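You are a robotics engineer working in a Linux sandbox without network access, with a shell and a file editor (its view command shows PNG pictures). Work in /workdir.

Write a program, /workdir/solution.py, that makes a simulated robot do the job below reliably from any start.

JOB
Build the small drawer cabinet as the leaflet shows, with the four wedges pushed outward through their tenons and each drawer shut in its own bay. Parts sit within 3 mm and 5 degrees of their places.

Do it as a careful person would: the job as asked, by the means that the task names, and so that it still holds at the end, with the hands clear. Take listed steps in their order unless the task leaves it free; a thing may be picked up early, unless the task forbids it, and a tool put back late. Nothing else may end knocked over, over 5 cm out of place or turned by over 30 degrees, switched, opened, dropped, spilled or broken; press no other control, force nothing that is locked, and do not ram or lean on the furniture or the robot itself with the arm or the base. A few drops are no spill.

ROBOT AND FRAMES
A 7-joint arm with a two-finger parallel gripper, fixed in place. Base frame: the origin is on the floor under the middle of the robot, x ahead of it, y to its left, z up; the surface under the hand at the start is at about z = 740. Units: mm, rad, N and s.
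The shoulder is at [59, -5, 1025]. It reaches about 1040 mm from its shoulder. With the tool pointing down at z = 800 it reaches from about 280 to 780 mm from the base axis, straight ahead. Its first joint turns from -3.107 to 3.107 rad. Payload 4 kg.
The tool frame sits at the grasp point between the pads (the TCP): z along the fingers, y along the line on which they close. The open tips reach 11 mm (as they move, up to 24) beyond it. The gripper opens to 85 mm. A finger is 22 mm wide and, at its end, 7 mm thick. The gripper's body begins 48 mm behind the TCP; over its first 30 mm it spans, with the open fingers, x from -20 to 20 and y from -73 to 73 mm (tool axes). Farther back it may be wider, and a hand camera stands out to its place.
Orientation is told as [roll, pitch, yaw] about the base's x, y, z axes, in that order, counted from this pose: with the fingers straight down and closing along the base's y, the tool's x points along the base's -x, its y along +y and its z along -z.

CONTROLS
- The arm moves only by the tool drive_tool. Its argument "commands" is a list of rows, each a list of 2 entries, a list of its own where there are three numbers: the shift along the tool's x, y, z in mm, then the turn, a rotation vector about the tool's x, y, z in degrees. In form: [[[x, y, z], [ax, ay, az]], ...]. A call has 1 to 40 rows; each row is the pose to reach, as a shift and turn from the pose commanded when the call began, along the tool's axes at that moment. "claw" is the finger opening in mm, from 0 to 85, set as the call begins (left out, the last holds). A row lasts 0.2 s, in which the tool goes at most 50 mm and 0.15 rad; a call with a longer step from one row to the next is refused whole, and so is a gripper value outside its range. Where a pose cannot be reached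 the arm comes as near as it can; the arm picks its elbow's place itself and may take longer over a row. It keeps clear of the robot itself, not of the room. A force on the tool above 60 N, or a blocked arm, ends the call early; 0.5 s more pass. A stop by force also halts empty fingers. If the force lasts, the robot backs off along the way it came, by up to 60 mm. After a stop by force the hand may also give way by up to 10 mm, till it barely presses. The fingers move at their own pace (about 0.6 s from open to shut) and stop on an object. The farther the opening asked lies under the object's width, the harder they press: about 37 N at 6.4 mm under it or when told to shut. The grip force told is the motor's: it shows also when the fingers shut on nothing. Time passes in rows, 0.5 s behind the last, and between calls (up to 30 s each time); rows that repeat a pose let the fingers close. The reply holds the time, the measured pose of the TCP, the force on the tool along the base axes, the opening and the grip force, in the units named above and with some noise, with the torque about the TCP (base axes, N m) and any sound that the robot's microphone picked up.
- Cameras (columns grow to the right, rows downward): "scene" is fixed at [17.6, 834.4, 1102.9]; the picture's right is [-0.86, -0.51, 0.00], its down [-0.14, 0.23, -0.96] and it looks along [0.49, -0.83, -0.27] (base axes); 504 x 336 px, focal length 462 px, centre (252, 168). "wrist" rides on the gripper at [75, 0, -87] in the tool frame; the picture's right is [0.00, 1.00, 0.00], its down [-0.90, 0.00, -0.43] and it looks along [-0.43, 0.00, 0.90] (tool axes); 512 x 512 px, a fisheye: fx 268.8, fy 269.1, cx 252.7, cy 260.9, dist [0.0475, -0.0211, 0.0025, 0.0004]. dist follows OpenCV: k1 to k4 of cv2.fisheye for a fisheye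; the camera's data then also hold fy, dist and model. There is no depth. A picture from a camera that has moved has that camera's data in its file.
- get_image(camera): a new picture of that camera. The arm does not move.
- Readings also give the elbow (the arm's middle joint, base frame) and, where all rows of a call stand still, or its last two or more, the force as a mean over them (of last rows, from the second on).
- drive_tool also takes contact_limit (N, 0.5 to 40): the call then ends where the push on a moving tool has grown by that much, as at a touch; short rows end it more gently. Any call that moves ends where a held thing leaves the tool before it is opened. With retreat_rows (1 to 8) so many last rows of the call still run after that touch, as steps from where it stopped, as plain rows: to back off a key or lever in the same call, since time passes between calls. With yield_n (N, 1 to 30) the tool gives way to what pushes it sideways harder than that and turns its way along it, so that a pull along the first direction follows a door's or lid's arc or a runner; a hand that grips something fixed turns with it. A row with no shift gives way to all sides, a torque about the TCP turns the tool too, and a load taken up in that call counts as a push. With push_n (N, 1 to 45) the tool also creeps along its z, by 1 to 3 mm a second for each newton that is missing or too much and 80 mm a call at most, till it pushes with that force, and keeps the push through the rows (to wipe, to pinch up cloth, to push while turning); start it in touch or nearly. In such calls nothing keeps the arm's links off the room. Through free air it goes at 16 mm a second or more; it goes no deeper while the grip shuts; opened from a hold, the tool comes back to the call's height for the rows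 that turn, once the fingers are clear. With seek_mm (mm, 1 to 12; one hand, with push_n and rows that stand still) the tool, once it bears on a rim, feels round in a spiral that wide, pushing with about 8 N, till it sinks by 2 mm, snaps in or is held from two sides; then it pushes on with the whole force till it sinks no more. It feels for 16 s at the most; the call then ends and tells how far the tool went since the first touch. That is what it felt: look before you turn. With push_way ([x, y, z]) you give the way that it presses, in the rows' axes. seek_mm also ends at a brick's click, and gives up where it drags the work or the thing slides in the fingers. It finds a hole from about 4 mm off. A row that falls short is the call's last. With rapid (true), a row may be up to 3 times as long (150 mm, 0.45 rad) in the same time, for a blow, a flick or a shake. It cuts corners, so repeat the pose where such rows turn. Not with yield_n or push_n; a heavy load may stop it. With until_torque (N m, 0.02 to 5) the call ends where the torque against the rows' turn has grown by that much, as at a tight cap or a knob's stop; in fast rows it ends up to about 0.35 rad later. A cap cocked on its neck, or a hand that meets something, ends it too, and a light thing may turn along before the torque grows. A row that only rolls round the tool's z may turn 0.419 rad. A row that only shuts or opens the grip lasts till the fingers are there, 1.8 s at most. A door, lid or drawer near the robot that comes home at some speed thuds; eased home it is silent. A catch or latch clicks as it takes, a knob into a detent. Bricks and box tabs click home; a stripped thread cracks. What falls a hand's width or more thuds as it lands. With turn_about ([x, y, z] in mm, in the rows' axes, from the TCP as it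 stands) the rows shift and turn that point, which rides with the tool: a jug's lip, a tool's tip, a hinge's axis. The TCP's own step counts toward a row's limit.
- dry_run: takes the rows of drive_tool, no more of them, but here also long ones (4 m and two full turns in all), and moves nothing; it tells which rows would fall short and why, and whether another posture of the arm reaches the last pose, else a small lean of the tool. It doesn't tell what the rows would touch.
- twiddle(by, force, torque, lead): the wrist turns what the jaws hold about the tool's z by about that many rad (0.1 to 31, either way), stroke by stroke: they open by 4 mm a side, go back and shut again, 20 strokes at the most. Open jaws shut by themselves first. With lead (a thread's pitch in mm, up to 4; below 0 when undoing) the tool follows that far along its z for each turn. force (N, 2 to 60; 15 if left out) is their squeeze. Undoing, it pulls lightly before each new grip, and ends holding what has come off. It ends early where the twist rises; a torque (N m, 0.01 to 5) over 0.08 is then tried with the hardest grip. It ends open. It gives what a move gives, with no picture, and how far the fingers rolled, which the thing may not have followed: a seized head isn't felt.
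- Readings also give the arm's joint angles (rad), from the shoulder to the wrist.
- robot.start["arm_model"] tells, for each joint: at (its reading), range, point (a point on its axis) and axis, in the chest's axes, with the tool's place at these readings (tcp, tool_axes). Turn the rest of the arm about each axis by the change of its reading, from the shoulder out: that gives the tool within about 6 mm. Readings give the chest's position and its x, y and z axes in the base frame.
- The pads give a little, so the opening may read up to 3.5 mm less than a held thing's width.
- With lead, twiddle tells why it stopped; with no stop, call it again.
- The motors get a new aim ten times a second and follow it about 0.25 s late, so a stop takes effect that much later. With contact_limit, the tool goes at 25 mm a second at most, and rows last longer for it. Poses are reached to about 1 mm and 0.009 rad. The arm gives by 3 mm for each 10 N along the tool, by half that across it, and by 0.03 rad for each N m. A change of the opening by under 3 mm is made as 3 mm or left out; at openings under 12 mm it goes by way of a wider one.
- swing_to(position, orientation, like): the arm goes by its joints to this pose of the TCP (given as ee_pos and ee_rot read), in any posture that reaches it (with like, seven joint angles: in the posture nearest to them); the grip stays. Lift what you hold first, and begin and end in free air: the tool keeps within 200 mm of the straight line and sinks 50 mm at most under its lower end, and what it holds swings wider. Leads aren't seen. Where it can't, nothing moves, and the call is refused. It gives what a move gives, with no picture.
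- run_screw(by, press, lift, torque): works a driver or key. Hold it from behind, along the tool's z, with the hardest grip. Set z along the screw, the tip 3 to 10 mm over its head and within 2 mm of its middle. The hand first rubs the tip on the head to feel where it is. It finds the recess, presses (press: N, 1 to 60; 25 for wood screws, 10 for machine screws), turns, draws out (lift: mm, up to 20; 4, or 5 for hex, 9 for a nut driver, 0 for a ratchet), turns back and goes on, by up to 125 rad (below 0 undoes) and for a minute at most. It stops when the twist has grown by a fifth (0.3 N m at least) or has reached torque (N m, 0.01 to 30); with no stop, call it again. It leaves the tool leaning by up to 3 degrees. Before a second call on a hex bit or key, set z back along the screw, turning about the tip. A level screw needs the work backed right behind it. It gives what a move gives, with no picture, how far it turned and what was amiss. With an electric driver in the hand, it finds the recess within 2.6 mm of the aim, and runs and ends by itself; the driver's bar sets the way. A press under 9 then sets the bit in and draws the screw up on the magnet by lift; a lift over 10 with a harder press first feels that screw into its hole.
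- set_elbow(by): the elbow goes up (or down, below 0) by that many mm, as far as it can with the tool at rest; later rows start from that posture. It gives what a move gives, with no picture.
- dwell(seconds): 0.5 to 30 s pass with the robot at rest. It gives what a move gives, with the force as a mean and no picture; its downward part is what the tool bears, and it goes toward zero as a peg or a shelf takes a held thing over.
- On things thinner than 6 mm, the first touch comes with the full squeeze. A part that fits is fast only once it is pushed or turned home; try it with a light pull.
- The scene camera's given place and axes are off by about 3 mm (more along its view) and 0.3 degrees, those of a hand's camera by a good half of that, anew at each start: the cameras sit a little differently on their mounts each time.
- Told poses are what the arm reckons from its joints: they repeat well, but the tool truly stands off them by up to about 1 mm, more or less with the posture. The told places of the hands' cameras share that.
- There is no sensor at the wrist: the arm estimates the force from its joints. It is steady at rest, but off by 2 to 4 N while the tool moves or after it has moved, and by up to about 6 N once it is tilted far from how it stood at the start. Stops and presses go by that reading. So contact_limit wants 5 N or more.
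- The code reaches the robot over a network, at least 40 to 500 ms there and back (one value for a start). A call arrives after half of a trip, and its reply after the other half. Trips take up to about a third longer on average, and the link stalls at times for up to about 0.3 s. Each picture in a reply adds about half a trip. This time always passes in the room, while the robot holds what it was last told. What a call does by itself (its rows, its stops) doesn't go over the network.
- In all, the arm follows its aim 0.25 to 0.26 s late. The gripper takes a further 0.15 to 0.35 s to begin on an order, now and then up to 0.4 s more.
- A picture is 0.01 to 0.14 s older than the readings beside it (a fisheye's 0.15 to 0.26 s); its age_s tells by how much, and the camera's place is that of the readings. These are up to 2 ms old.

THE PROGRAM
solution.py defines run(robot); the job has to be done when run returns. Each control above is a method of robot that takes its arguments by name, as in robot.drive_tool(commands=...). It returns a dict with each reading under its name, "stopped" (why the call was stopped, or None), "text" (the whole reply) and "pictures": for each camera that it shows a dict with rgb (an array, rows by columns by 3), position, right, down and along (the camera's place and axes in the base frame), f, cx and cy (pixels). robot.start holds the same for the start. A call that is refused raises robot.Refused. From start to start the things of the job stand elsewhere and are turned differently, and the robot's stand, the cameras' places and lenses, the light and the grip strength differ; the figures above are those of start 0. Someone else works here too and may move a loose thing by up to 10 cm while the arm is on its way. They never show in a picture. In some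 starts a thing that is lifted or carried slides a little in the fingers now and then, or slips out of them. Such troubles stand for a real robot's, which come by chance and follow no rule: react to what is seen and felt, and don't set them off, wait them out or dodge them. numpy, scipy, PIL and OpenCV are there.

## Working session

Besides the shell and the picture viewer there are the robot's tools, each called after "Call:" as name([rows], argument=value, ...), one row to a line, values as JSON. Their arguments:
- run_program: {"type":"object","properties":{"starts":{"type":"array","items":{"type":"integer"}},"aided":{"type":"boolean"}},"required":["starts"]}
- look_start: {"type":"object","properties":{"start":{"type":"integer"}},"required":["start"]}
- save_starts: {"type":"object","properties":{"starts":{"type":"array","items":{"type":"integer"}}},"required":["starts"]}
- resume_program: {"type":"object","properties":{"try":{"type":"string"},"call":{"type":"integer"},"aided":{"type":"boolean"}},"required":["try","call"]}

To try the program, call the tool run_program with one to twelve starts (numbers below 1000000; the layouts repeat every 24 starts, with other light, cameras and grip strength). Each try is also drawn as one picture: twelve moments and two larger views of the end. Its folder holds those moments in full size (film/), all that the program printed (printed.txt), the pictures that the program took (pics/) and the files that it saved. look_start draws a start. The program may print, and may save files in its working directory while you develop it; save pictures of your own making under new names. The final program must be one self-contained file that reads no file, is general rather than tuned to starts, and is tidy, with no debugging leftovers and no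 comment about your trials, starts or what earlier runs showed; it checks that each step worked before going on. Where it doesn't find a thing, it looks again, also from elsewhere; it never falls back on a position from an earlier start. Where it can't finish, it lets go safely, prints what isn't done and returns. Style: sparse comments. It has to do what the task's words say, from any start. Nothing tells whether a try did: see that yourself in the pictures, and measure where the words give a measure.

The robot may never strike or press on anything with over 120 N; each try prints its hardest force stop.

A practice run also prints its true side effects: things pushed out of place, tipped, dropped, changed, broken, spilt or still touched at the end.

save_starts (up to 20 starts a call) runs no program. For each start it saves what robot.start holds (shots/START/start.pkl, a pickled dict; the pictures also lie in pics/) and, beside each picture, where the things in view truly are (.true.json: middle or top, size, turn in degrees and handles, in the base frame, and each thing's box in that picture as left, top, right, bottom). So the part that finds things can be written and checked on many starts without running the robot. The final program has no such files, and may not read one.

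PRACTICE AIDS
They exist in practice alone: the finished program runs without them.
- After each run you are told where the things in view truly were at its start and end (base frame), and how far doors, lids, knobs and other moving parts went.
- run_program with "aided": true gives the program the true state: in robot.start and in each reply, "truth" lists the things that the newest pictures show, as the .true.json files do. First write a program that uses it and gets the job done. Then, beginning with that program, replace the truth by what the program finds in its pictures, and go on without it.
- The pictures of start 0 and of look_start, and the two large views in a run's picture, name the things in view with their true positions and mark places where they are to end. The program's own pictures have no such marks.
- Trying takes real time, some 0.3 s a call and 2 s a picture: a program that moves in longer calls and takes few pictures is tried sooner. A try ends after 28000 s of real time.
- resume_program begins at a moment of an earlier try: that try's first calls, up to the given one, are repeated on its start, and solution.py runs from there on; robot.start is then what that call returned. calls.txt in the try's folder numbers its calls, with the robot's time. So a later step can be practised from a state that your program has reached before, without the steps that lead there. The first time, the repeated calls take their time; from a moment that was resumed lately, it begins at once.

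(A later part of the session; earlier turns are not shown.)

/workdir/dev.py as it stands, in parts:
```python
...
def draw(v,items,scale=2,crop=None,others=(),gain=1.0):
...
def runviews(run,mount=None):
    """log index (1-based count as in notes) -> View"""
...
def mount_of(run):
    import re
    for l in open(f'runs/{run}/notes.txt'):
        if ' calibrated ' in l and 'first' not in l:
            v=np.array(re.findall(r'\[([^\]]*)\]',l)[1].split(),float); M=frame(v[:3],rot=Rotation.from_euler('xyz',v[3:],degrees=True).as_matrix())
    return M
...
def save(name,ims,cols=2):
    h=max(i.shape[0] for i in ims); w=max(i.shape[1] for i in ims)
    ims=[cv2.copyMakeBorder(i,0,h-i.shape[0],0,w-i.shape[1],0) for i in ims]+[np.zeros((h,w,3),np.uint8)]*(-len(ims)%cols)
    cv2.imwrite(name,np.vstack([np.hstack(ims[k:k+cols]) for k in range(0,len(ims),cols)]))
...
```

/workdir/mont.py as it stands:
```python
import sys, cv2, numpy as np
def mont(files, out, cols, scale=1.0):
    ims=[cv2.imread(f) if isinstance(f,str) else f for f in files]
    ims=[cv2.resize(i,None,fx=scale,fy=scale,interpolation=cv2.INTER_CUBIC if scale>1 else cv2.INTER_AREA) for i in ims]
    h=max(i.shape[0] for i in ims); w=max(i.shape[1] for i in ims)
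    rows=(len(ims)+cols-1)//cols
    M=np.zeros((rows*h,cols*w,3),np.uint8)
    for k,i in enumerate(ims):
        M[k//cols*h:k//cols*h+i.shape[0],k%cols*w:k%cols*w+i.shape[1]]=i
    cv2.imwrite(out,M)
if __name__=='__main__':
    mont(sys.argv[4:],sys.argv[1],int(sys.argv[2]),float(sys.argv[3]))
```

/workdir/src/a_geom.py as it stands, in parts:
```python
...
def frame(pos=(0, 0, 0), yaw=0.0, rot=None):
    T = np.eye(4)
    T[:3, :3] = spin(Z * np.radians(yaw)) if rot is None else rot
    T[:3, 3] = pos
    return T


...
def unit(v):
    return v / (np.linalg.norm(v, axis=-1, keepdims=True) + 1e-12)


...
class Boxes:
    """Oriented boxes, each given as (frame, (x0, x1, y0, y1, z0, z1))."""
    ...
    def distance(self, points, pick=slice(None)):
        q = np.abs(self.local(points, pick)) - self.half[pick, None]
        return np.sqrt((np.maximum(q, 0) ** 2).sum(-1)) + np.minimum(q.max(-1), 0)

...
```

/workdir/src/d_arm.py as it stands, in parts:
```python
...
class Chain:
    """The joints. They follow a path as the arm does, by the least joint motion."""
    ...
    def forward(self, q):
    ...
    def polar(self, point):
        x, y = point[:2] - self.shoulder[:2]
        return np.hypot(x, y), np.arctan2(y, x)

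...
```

```bash
cd /workdir && ./r - <<'E'
import pickle,numpy as np,glob
L=pickle.load(open('runs/023_start22/log.pkl','rb'))
for i in (363,366,367,369,391,393,396,397):
    n,kw,d=L[i]; print(i,{k:v for k,v in d.items() if k not in('truth','pictures','text')}.keys() if i==363 else '', d['text'][:330].replace('\n',' | '), d['elbow']); print()
# any dry_run replies seen earlier
for f in sorted(glob.glob('runs/*/log.pkl')):
    for n,kw,d in pickle.load(open(f,'rb')):
        if n=='dry_run': print(f,len(kw['commands']),{k:v for k,v in d.items() if k not in('truth','pictures')}); break
E
grep -h "stop None" runs/02[0-3]*/notes.txt | wc -l;  grep -c "stop None" runs/02[0-3]*/notes.txt | grep -v ':0'
```

```text
363 dict_keys(['stopped', 'clock', 'ee_pos', 'ee_rot', 'force', 'torque', 'finger_gap', 'grasp_force', 'joint angles', 'elbow', 'out of reach, approached as far as the arm can', "joints allow a turn about the tool's z of", 'chest position', 'chest axes']) clock: 725.6 | ee_pos: [297.6, 337.5, 889.0] | ee_rot: [0.004, -0.323, 0.628] | force: [-0.6, -1.9, -0.7] | torque: [0.19, -0.08, 0.19] | finger_gap: 74.5 | grasp_force: 0.0 | joint angles: [1.71, 0.374, 0.85, 2.187, -0.456, 0.424, -3.061] | elbow: [45.0, 156.8, 1415.1] | out of reach, approached as far as the arm can: row 30 (row 30: the arm wou [45.0, 156.8, 1415.1]

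366  clock: 741.8 | ee_pos: [267.6, 301.4, 829.4] | ee_rot: [-0.003, -0.384, 0.438] | force: [-0.9, -1.4, -0.4] | torque: [0.11, -0.13, 0.18] | finger_gap: 74.5 | grasp_force: 0.0 | joint angles: [1.74, 0.473, 0.733, 2.409, -0.846, 0.094, -2.983] | elbow: [34.1, 193.9, 1396.9] | out of reach, approached as far as the arm can: row 31 (row 31: the arm w [34.1, 193.9, 1396.9]

367  clock: 743.5 | ee_pos: [267.6, 301.4, 829.5] | ee_rot: [-0.003, -0.384, 0.44] | force: [-0.9, -1.5, -0.4] | torque: [0.16, -0.1, 0.19] | finger_gap: 0.0 | grasp_force: 15.9 | joint angles: [1.738, 0.473, 0.731, 2.409, -0.845, 0.094, -2.983] | elbow: [34.1, 194.0, 1398.0] | out of reach, approached as far as the arm can: row 1 (row 1: the arm woul [34.1, 194.0, 1398.0]

369  clock: 745.9 | ee_pos: [267.6, 301.4, 829.5] | ee_rot: [-0.003, -0.384, 0.44] | force: [-0.9, -1.6, -0.4] | torque: [0.15, -0.14, 0.19] | finger_gap: 0.0 | grasp_force: 17.0 | joint angles: [1.738, 0.473, 0.731, 2.409, -0.845, 0.094, -2.983] | elbow: [34.1, 194.0, 1398.0] | out of reach, approached as far as the arm can: row 1 (row 1: the arm wou [34.1, 194.0, 1398.0]

391  clock: 801.1 | ee_pos: [270.2, 299.8, 816.1] | ee_rot: [0.002, -0.421, 0.187] | force: [-0.1, -1.8, 0.0] | torque: [0.16, -0.04, 0.3] | finger_gap: 74.9 | grasp_force: 0.1 | joint angles: [1.883, 1.936, 2.409, 2.377, -1.482, 2.051, -2.637] | elbow: [-44.0, 378.2, 871.0] | joints allow a turn about the tool's z of: [0.349, -1.92] | chest position: [ [-44.0, 378.2, 871.0]

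393  clock: 803.0 | ee_pos: [270.5, 299.5, 799.8] | ee_rot: [0.002, -0.421, 0.189] | force: [-3.4, -1.5, -0.5] | torque: [0.08, -0.35, 0.19] | finger_gap: 74.9 | grasp_force: 0.1 | joint angles: [1.895, 1.979, 2.374, 2.391, -1.534, 2.047, -2.667] | elbow: [-47.0, 368.9, 853.0] | out of reach, approached as far as the arm can: row 5 (row 5: the arm wou [-47.0, 368.9, 853.0]

396  clock: 809.0 | ee_pos: [277.8, 308.9, 872.2] | ee_rot: [0.002, -0.342, -0.229] | force: [-1.4, -2.9, -0.1] | torque: [0.36, -0.08, 0.23] | finger_gap: 74.9 | grasp_force: 0.1 | joint angles: [1.833, 1.768, 2.421, 2.117, -1.292, 2.051, -3.06] | elbow: [-31.0, 401.8, 937.8] | out of reach, approached as far as the arm can: row 5 (row 5: joint 6, 7  [-31.0, 401.8, 937.8]

397  clock: 811.4 | ee_pos: [278.4, 307.7, 874.3] | ee_rot: [0.002, -0.342, -0.237] | force: [-1.0, -0.4, 0.6] | torque: [-0.09, -0.08, -0.08] | finger_gap: 74.9 | grasp_force: 0.0 | joint angles: [1.829, 1.763, 2.423, 2.115, -1.285, 2.051, -3.061] | elbow: [-30.0, 403.0, 939.7] | out of reach, approached as far as the arm can: row 1 (row 1: joint 6,  [-30.0, 403.0, 939.7]

43
runs/022_start2/notes.txt:3
runs/022_start7/notes.txt:2
runs/023_start13/notes.txt:1
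runs/023_start15/notes.txt:1
runs/023_start22/notes.txt:33
runs/023_start23/notes.txt:3
```

```bash
cd /workdir && ./r - <<'E'
import pickle,numpy as np,glob
np.set_printoptions(precision=2,suppress=True,linewidth=200)
K='out of reach, approached as far as the arm can'
for f in sorted(glob.glob('runs/02[0-3]*/log.pkl')):
    last=None
    for i,(n,kw,d) in enumerate(pickle.load(open(f,'rb'))):
        if K in d:
            s=str(d[K])
            if last!=s[8:60]: print(f[5:16],i,len(kw['commands']),np.round(d['ee_pos']),np.array(d['joint angles']),s[:200])
            last=s[8:60]
L=pickle.load(open('runs/023_start22/log.pkl','rb'))
print(L[0][2]['arm_model'])
E
```

```text
Traceback (most recent call last):
  File "<stdin>", line 9, in <module>
KeyError: 'commands'
```

```bash
cd /workdir && ./r - <<'E'
import pickle,numpy as np,glob
np.set_printoptions(precision=2,suppress=True,linewidth=200)
K='out of reach, approached as far as the arm can'
for f in sorted(glob.glob('runs/02[0-3]*/log.pkl')):
    last=None
    for i,(n,kw,d) in enumerate(pickle.load(open(f,'rb'))):
        if K in d and n=='drive_tool':
            s=str(d[K])
            if last!=s[8:60]: print(f[5:16],i,len(kw['commands']),np.round(d['ee_pos']),np.array(d['joint angles']),s[:200])
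            last=s[8:60]
L=pickle.load(open('runs/023_start22/log.pkl','rb'))
print(L[0][2]['arm_model'])
E
```

```text
022_start7/ 295 39 [175. 291. 947.] [ 1.57  0.47 -0.53  2.19  0.96  1.39 -2.78] row 6 (row 6: the arm would meet the robot's body; short by 30.0 mm and 0.122 rad)
022_start7/ 454 33 [ 85. 457. 913.] [ 1.47  0.3  -0.03  2.06 -0.05  0.4  -3.02] row 26 (row 26: the arm would meet the robot's body; short by 8.0 mm and 0.122 rad)
023_start13 402 10 [ 286.  295. 1136.] [ 1.89  0.68  1.95  1.45  2.47 -1.9  -2.45] row 5 (row 5: the arm would meet the robot's body; short by 38.0 mm and 0.0 rad)
023_start15 40 12 [ 263.  393. 1125.] [ 1.78  0.32  0.99  1.35  2.87 -1.52 -3.04] row 8 (row 8: the arm would meet the robot's body; short by 44.0 mm and 0.035 rad)
023_start22 363 35 [298. 338. 889.] [ 1.71  0.37  0.85  2.19 -0.46  0.42 -3.06] row 30 (row 30: the arm would meet the robot's body; short by 15.0 mm and 0.07 rad)
023_start22 366 34 [268. 301. 829.] [ 1.74  0.47  0.73  2.41 -0.85  0.09 -2.98] row 31 (row 31: the arm would meet the robot's body; short by 7.0 mm and 0.122 rad)
023_start22 367 14 [268. 301. 830.] [ 1.74  0.47  0.73  2.41 -0.84  0.09 -2.98] row 1 (row 1: the arm would meet the robot's body; short by 15.0 mm and 0.035 rad)
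023_start22 375 16 [267. 296. 832.] [ 1.72  0.45  0.73  2.42 -0.77  0.1  -3.04] row 12 (row 12: the arm would meet the robot's body; short by 12.0 mm and 0.122 rad)
023_start22 376 32 [268. 296. 833.] [ 1.73  0.45  0.74  2.41 -0.76  0.11 -3.04] row 1 (row 1: the arm would meet the robot's body; short by 8.0 mm and 0.035 rad)
023_start22 379 6 [268. 296. 833.] [ 1.73  0.45  0.74  2.41 -0.76  0.11 -3.04] row 2 (row 2: the arm would meet the robot's body; short by 6.0 mm and 0.087 rad)
023_start22 380 14 [268. 296. 833.] [ 1.73  0.45  0.74  2.41 -0.76  0.11 -3.04] row 1 (row 1: the arm would meet the robot's body; short by 15.0 mm and 0.035 rad)
023_start22 382 35 [268. 296. 833.] [ 1.73  0.45  0.74  2.41 -0.76  0.11 -3.04] row 2 (row 2: the arm would meet the robot's body; short by 6.0 mm and 0.0 rad)
023_start22 388 16 [268. 298. 832.] [ 1.73  0.46  0.76  2.41 -0.97  0.13 -2.8 ] row 12 (row 12: the arm would meet the robot's body; short by 15.0 mm and 0.157 rad)
023_start22 393 11 [270. 300. 800.] [ 1.9   1.98  2.37  2.39 -1.53  2.05 -2.67] row 5 (row 5: the arm would meet the robot's body; short by 4.0 mm and 0.0 rad)
023_start22 396 22 [278. 309. 872.] [ 1.83  1.77  2.42  2.12 -1.29  2.05 -3.06] row 5 (row 5: joint 6, 7 at its end (1 is at the shoulder); short by 11.0 mm and 0.087 rad)
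023_start22 397 19 [278. 308. 874.] [ 1.83  1.76  2.42  2.12 -1.28  2.05 -3.06] row 1 (row 1: joint 6, 7 at its end (1 is at the shoulder); short by 4.0 mm and 0.035 rad)
023_start22 409 19 [281. 299. 887.] [ 1.8   1.71  2.42  2.1  -1.24  2.05 -3.06] row 2 (row 2: joint 6, 7 at its end (1 is at the shoulder); short by 6.0 mm and 0.052 rad)
023_start22 410 18 [281. 299. 888.] [ 1.8   1.71  2.43  2.1  -1.24  2.05 -3.06] row 1 (row 1: joint 6, 7 at its end (1 is at the shoulder); short by 6.0 mm and 0.035 rad)
023_start23 432 22 [157. 559. 859.] [ 2.02  0.73  0.83  1.76 -0.69  0.56 -3.06] row 18 (row 18: the arm would meet the robot's body; short by 1.0 mm and 0.07 rad)
023_start23 433 31 [155. 559. 860.] [ 2.02  0.73  0.82  1.76 -0.68  0.56 -3.06] row 1 (row 1: the arm would meet the robot's body; short by 7.0 mm and 0.035 rad)
023_start23 434 31 [ 119.  352. 1122.] [ 1.56  0.1   0.18  1.51 -0.02  1.53 -0.6 ] row 25 (row 25: the arm would meet the robot's body; short by 19.0 mm and 0.122 rad)
{'at': [-0.72431, 0.44488, -1.12486, 1.605, 0.40963, 1.35228, 2.68606], 'range': [[-3.05433, 3.05433], [-2.19911, 2.19911], [-3.05433, 3.05433], [0.03491, 2.53073], [-3.05433, 3.05433], [-2.04204, 2.04204], [-3.05433, 3.05433]], 'point': [[60.0, 0.0, -128.4], [56.4, -4.0, 0.0], [120.0, -68.8, 189.9], [185.7, -123.3, 382.3], [366.6, -28.7, 339.7], [459.6, 16.7, 316.8], [459.6, 16.8, 149.3]], 'axis': [[0.0, 0.0, 1.0], [0.6626, 0.749, 0.0], [-0.3223, 0.2851, -0.9027], [-0.3243, 0.8626, 0.3882], [-0.8778, -0.4273, 0.2163], [-0.4378, 0.8991, -0.0006], [-0.0008, 0.0003, 1.0]], 'slides': [False, False, False, False, False, False, False], 'tcp': [459.7, 16.8, 7.3], 'tool_axes': [[-1.0, 0.0024, -0.0008], [0.0024, 1.0, -0.0003], [0.0008, -0.0003, -1.0]]}
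```

```bash
cd /workdir && ./r - <<'E'
from dev import *
ims=[]
for s in (22,16,13,23,15,7):
    f=f'shots/{s}/pics/000_scene.png'
    fs=glob.glob(f'shots/{s}/pics/*scene.png'); im=cv2.imread(fs[0]); j=json.load(open(fs[0][:-4]+'.json')); print(s,j['position'],j['along'])
    ims.append(im)
save('tmp/a.png',ims,3)
E
```

```text
22 [-718.0, 684.0, 1413.6] [0.8843, -0.2564, -0.3902]
16 [-696.6, 509.4, 1375.5] [0.9093, -0.1299, -0.3954]
13 [-2336.4, 578.1, 1530.1] [0.9657, -0.1028, -0.2386]
23 [-370.0, 350.9, 1295.0] [0.8909, 0.0403, -0.4525]
15 [-211.3, 614.9, 1227.4] [0.781, -0.4609, -0.4215]
7 [-898.2, 914.5, 1442.8] [0.8109, -0.3794, -0.4454]
```

View /workdir/tmp/a.png

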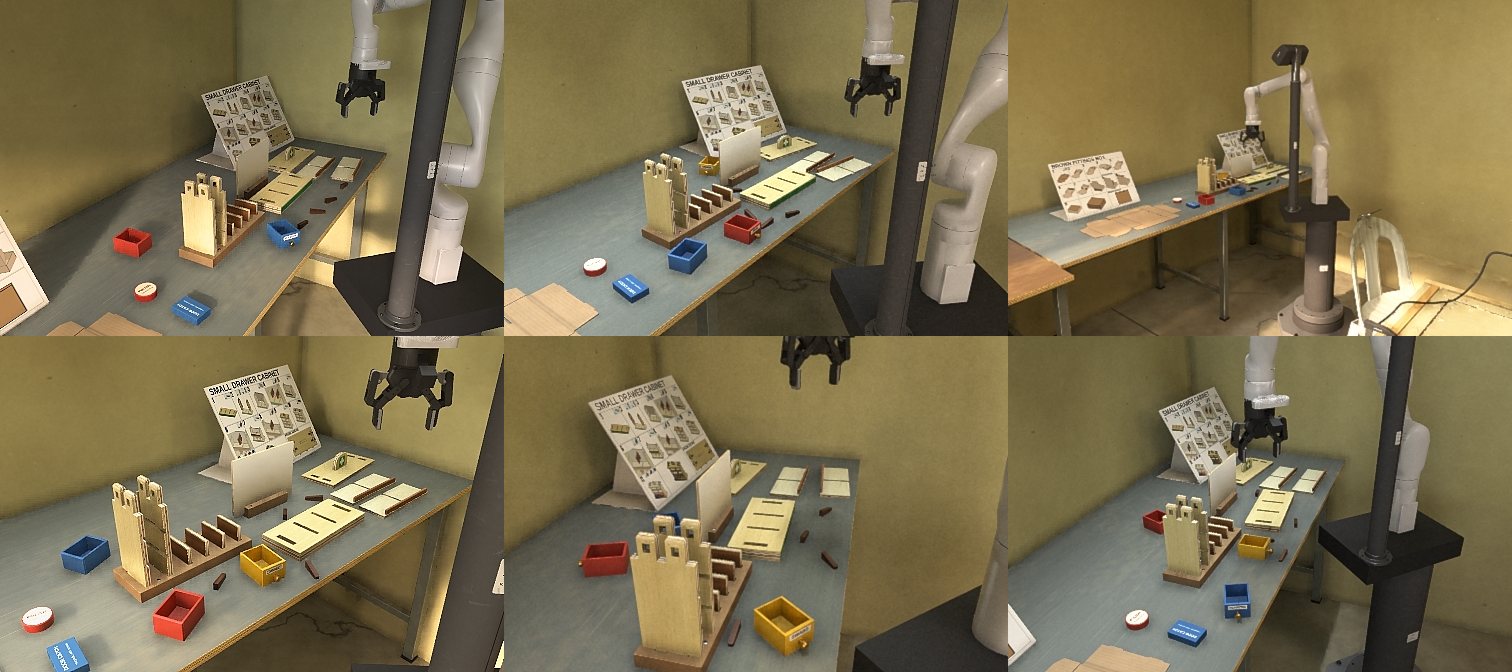

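```bash
cd /workdir && ./r - <<'E'
from dev import *
def ray(s,u,v):
    j=json.load(open(glob.glob(f'shots/{s}/pics/*scene.json')[0])); d=np.array(j['along'])+np.array(j['right'])*(u-j['cx'])/j['f']+np.array(j['down'])*(v-j['cy'])/j['f']; return np.array(j['position']),d
rs=[ray(22,422,170),ray(16,411,170),ray(13,287,150),ray(7,384,114)]
A=[];b=[]
for p,d in rs:
    n=unit(np.array([-d[1],d[0]])); A.append(n); b.append(n@p[:2])
x=np.linalg.lstsq(np.array(A),np.array(b),rcond=None)[0]; print(x,np.array(A)@x-b)
def at(s,u,v):
    p,d=ray(s,u,v); t=((x-p[:2])@d[:2])/(d[:2]@d[:2]); return p+t*d
print(at(22,406,170),at(22,438,170),at(13,265,52),at(13,300,50),at(13,283,44),at(13,283,68),at(22,400,320))
# the elbow and links at the failures
import pickle
for run,i in (('022_start7',295),('022_start7',454),('023_start13',402),('023_start15',40),('023_start22',363),('023_start22',366),('023_start22',393),('023_start23',432),('023_start23',434)):
    L=pickle.load(open(f'runs/{run}/log.pkl','rb')); c=Chain(L[0][2]); T,pts,_=c.forward(np.array(L[i][2]['joint angles']))
    links=np.vstack([np.linspace(c.shoulder,pts[3],9),np.linspace(pts[3],pts[5],7)]); d=np.linalg.norm(links[:,:2]-x,axis=1)
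    print(run,i,pts[3].round(),d.min().round(),links[d.argmin()].round(), d.round())
# the nearest that the elbow came otherwise
ds=[]
for f in sorted(glob.glob('runs/02[0-3]*/log.pkl')):
    for n,kw,d in pickle.load(open(f,'rb')):
        if 'elbow' in d: ds.append((np.linalg.norm(np.array(d['elbow'][:2])-x),*d['elbow']))
print(np.array(sorted(ds))[:60:3].round())
E
```

```text
[-45.23 153.57] [-3.69  0.97  0.05  2.69]
[ -26.43  179.32 1068.42] [ -60.46  135.31 1077.18] [ -29.79  268.64 1542.37] [ -56.34  100.53 1551.76] [ -40.33  181.97 1580.11] [ -40.62  180.17 1465.95] [-44.76 154.17 718.52]
022_start7 295 [  66.  190. 1400.] 98.0 [  21.  227. 1313.] [186. 167. 150. 135. 123. 114. 110. 111. 117. 117. 104.  98. 101. 112. 128. 148.]
022_start7 454 [  78.  125. 1426.] 125.0 [  80.  162. 1389.] [186. 175. 164. 155. 146. 139. 133. 129. 127. 127. 125. 134. 151. 174. 202. 231.]
023_start13 402 [ -12.  261. 1347.] 61.0 [  15.  163. 1226.] [186. 154. 124.  96.  73.  61.  67.  86. 113. 113. 141. 178. 220. 265. 312. 359.]
023_start15 40 [  39.  135. 1423.] 87.0 [  39.  135. 1423.] [186. 171. 156. 142. 128. 115. 104.  94.  87.  87. 121. 165. 213. 263. 313. 364.]
023_start22 363 [  45.  158. 1415.] 91.0 [  45.  158. 1415.] [186. 169. 153. 137. 123. 111. 101.  94.  91.  91. 122. 155. 189. 223. 257. 292.]
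023_start22 366 [  34.  194. 1397.] 84.0 [  37.  170. 1351.] [186. 164. 144. 125. 108.  94.  86.  84.  89.  89. 112. 136. 159. 183. 206. 229.]
023_start22 393 [-47. 370. 854.] 60.0 [  6. 185. 939.] [186. 141.  99.  67.  60.  86. 126. 170. 216. 216. 203. 195. 194. 199. 210. 227.]
023_start23 432 [ -57.  261. 1334.] 33.0 [ -13.  163. 1218.] [186. 151. 116.  83.  52.  33.  45.  75. 108. 108. 142. 179. 218. 258. 298. 339.]
023_start23 434 [  66.   42. 1443.] 130.0 [  84.  145. 1439.] [186. 182. 178. 175. 171. 167. 164. 160. 157. 157. 134. 130. 145. 176. 215. 258.]
[[  86.   36.  126. 1425.]
 [  89.   34.  194. 1398.]
 [  89.   38.  186. 1402.]
 [  89.   38.  186. 1402.]
 [  89.   38.  186. 1402.]
 [  90.   39.  186. 1402.]
 [ 102.   37.  214. 1386.]
 [ 102.   55.  174. 1408.]
 [ 105.   10.  243. 1365.]
 [ 107.  -15.  256. 1350.]
 [ 115.   67.  128. 1426.]
 [ 120.   61.  209. 1390.]
 [ 121.   75.  139. 1422.]
 [ 122.   61.  213. 1388.]
 [ 123.   78.  156. 1415.]
 [ 125.   79.  145. 1419.]
 [ 126.   81.  154. 1416.]
 [ 127.   81.  138. 1422.]
 [ 129.   28.  260. 1354.]
 [ 132.   81.  191. 1399.]]
```

```bash
cd /workdir && ./r - <<'E'
from dev import *
run='023_start21'; V,L=runviews(run,mount_of(run)); print([k for k in V if 90<k<200])
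import re
held=[int(l.split()[0][1:]) for l in open(f'runs/{run}/notes.txt') if 'held divider' in l]; print(held)
ks=[164,170,held[0],held[3]]
save('tmp/a.png',[draw(V[k],[],2)[200:900,150:850] for k in ks],2)
E
grep -h 'held divider' runs/02[23]*/notes.txt | awk '{print $5}' | sort -n | uniq -c | tr '\n' ' '; grep -h '== .*divider' runs/02[23]*/notes.txt | sed -E 's/ +/ /g; s/\[ /[/' | awk '{print $4, $10}' | sort | uniq -c
```

```text
[91, 95, 98, 101, 106, 108, 111, 116, 119, 122, 127, 129, 132, 136, 139, 141, 147, 149, 152, 154, 158, 161, 164, 170, 172, 175, 180, 182, 185, 190, 192, 198]
[106, 108, 111, 127, 129, 132, 170, 172, 175, 180, 182, 185, 190, 192, 200]
     11 0.0       1 0.11       2 0.19       1 0.2       2 0.21       1 0.22       5 0.23       6 0.24       5 0.25       5 0.26       3 0.27       4 0.28       3 0.29       3 0.3       6 0.31       5 0.32       5 0.33       6 0.35       7 0.36       3 0.37       2 0.38       4 0.39       8 0.4       6 0.41       4 0.42       1 0.43       1 0.44       1 0.46       4 0.47       1 0.48       3 0.49       6 0.5       2 0.51       1 0.52       3 0.53       3 0.54       1 0.55       5 0.56       3 0.57       4 0.58       7 0.59       2 0.6       3 0.61       3 0.62       1 0.63       3 0.65       2 0.66       1 0.67       2 0.68       1 0.69       1 0.72       1 0.76       2 bottom 0.57]
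     27 bottom 0.58]
      3 lower -0.
      1 lower -0.26]
     10 lower 0.
      1 upper -0.
     11 upper 0.
```

View /workdir/tmp/a.png

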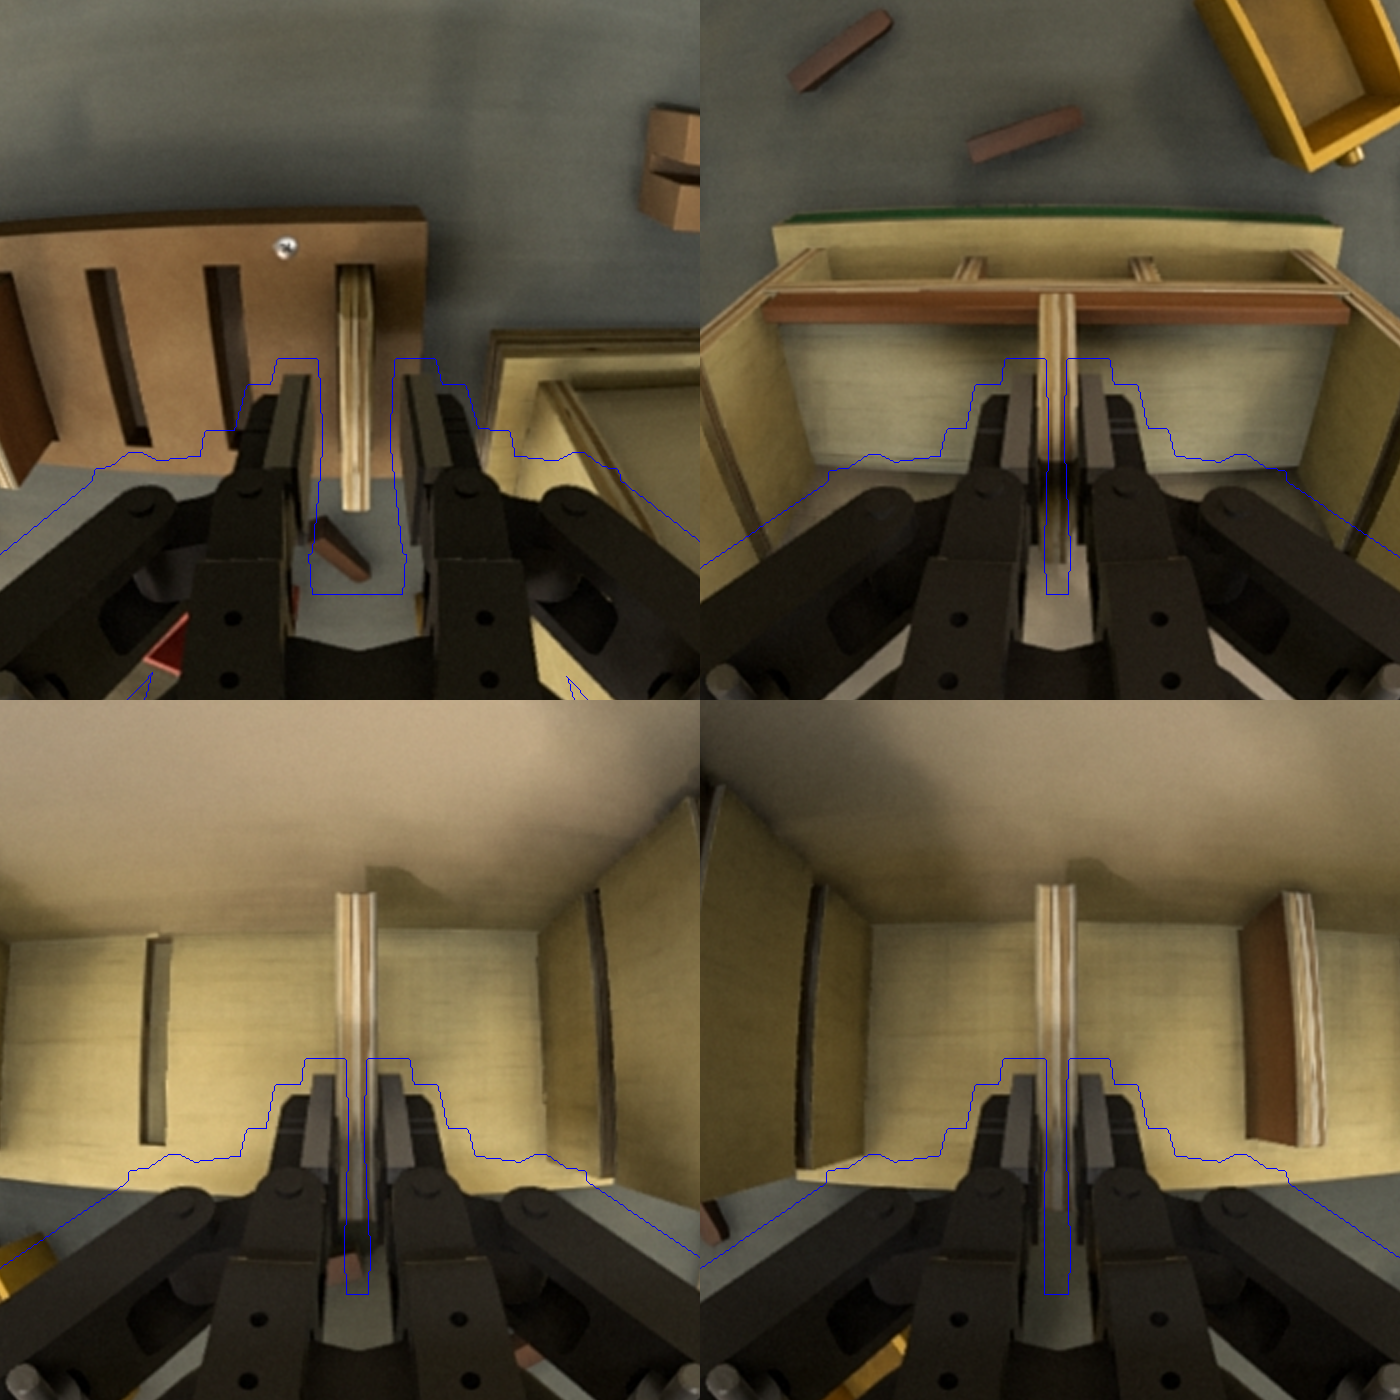

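```bash
cd /workdir && cp -r src tmp/src_023 && ./r - <<'E'
from dev import *
K='out of reach, approached as far as the arm can'
MAST = Boxes([(frame((-45, 154, 0)), (-27, 27, -27, 27, 700, 1600)), (frame(), (-70, 25, 90, 270, 1475, 1590))])
rows=[]
for f in sorted(glob.glob('runs/02[0-3]*/log.pkl')):
    L=pickle.load(open(f,'rb')); c=Chain(L[0][2])
    for i,(n,kw,d) in enumerate(L):
        if 'joint angles' in d and d['joint angles'][0]>1.0:
            T,p,_=c.forward(np.array(d['joint angles']))
            links=np.vstack([np.linspace(p[2],p[3],3),np.linspace(p[3],p[5],6)[1:]])
            ds=MAST.distance(links).min(1); rows.append((ds.min(),*ds,'body' in str(d.get(K,'')),n=='set_elbow',np.degrees(c.polar(T[:3,3])[1])))
rows=np.array(sorted(rows))
print('fail',np.unique(rows[rows[:,3]>0][:,1:3].round(),axis=0).tolist())
print('fine',rows[rows[:,3]==0][:25,[1,2,4,5]].round().tolist()); print(len(rows),(rows[:,0]<95).sum())
E
grep -h -B1 -E "find [a-z ]+ \[" runs/023*/notes.txt | grep -c 'follow .* 0\.[0-4]'; grep -h "follow" runs/023_start{13,15,17,19,20,22,23}/notes.txt | grep -E "follow [a-z ]+ 0\.([0-3]|4[0-5])" | cut -c1-150
```

```text
fail [[14.0, 140.0], [15.0, 141.0], [28.0, 411.0], [31.0, 110.0], [53.0, 78.0], [54.0, 78.0], [55.0, 76.0], [56.0, 74.0], [56.0, 75.0], [57.0, 54.0], [57.0, 75.0], [61.0, 85.0], [63.0, 64.0], [97.0, 62.0], [97.0, 72.0]]
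fine [[23.0, 128.0, 0.0, 62.0], [28.0, 411.0, 0.0, 55.0], [28.0, 125.0, 0.0, 62.0], [29.0, 395.0, 0.0, 55.0], [29.0, 154.0, 0.0, 77.0], [29.0, 154.0, 0.0, 77.0], [30.0, 395.0, 0.0, 55.0], [31.0, 222.0, 0.0, 69.0], [31.0, 222.0, 0.0, 69.0], [31.0, 399.0, 0.0, 107.0], [31.0, 399.0, 1.0, 107.0], [31.0, 378.0, 0.0, 107.0], [32.0, 220.0, 0.0, 43.0], [33.0, 281.0, 0.0, 60.0], [33.0, 270.0, 0.0, 60.0], [33.0, 266.0, 0.0, 60.0], [33.0, 409.0, 0.0, 107.0], [33.0, 299.0, 0.0, 60.0], [33.0, 218.0, 0.0, 43.0], [34.0, 218.0, 0.0, 43.0], [34.0, 300.0, 0.0, 60.0], [35.0, 406.0, 0.0, 107.0], [38.0, 167.0, 0.0, 68.0], [39.0, 169.0, 0.0, 108.0], [42.0, 351.0, 0.0, 55.0]]
844 182
14
[307 651] follow wedge 0.42 68 [ 0.08 -4.21  0.    0.    0.    0.77] err [ 1.5 -0.3  0. ] -180 tilt 0
[280 657] follow wedge 0.04 60 [ 5.97  3.58  0.    0.    0.   -5.23] true?
[145 296] follow shelf 0.2 156 [ 1.07  4.72  0.    0.    0.   -0.34] true?
[151 310] follow shelf 0.16 273 [-0.5   9.15  0.    0.    0.    2.09] true?
[282 563] follow wedge 0.27 68 [ 0.95 -1.62  0.    0.    0.   -5.7 ] err [2.8 0.9 0. ] -171 tilt 0
```

```bash
cd /workdir && ./r - <<'E'
from dev import *
K='out of reach, approached as far as the arm can'
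MAST = Boxes([(frame(), (-50, -40, 149, 159, 700, 1600)), (frame(), (-70, 40, 75, 285, 1455, 1590))])
rows=[]
for f in sorted(glob.glob('runs/02[0-3]*/log.pkl')):
    L=pickle.load(open(f,'rb')); c=Chain(L[0][2])
    for i,(n,kw,d) in enumerate(L):
        if 'joint angles' in d and d['joint angles'][0]>1.0:
            T,p,_=c.forward(np.array(d['joint angles']))
            links=np.vstack([np.linspace(p[2],p[3],3),np.linspace(p[3],p[5],6)[1:]])
            ds=MAST.distance(links).min(1); rows.append((ds.min(),*ds,'body' in str(d.get(K,'')),n=='set_elbow',np.degrees(c.polar(T[:3,3])[1]),T[2,3]))
rows=np.array(sorted(rows))
print('fail',np.unique(rows[rows[:,3]>0][:,1:3].round(),axis=0).tolist())
f=rows[(rows[:,3]==0)&(rows[:,2]<66)]; print('fine',f[:,[2,4,5,6]].round().tolist()); print(len(rows),(rows[:,0]<63).sum())
E
```

```text
fail [[40.0, 120.0], [41.0, 121.0], [57.0, 387.0], [61.0, 88.0], [81.0, 32.0], [82.0, 53.0], [82.0, 54.0], [82.0, 55.0], [82.0, 58.0], [84.0, 54.0], [85.0, 41.0], [91.0, 60.0], [120.0, 48.0], [125.0, 39.0]]
fine [[30.0, 0.0, 66.0, 1060.0], [37.0, 0.0, 37.0, 937.0], [40.0, 0.0, 65.0, 914.0], [46.0, 0.0, 87.0, 1130.0], [47.0, 0.0, 67.0, 981.0], [47.0, 0.0, 69.0, 1180.0], [48.0, 0.0, 67.0, 970.0], [49.0, 0.0, 63.0, 831.0], [51.0, 0.0, 85.0, 1090.0], [51.0, 0.0, 67.0, 956.0], [51.0, 0.0, 67.0, 955.0], [53.0, 0.0, 66.0, 1097.0], [53.0, 0.0, 85.0, 1028.0], [53.0, 0.0, 87.0, 1090.0], [54.0, 0.0, 35.0, 943.0], [55.0, 0.0, 51.0, 879.0], [55.0, 0.0, 67.0, 936.0], [55.0, 0.0, 63.0, 914.0], [55.0, 0.0, 67.0, 935.0], [56.0, 0.0, 70.0, 999.0], [57.0, 0.0, 87.0, 1004.0], [57.0, 0.0, 59.0, 823.0], [58.0, 0.0, 62.0, 815.0], [58.0, 0.0, 8.0, 1130.0], [59.0, 1.0, 40.0, 1060.0], [60.0, 0.0, 39.0, 1018.0], [60.0, 1.0, 40.0, 1060.0], [63.0, 0.0, 57.0, 1049.0], [65.0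, 0.0, 52.0, 955.0], [66.0, 0.0, 66.0, 999.0]]
844 71
```

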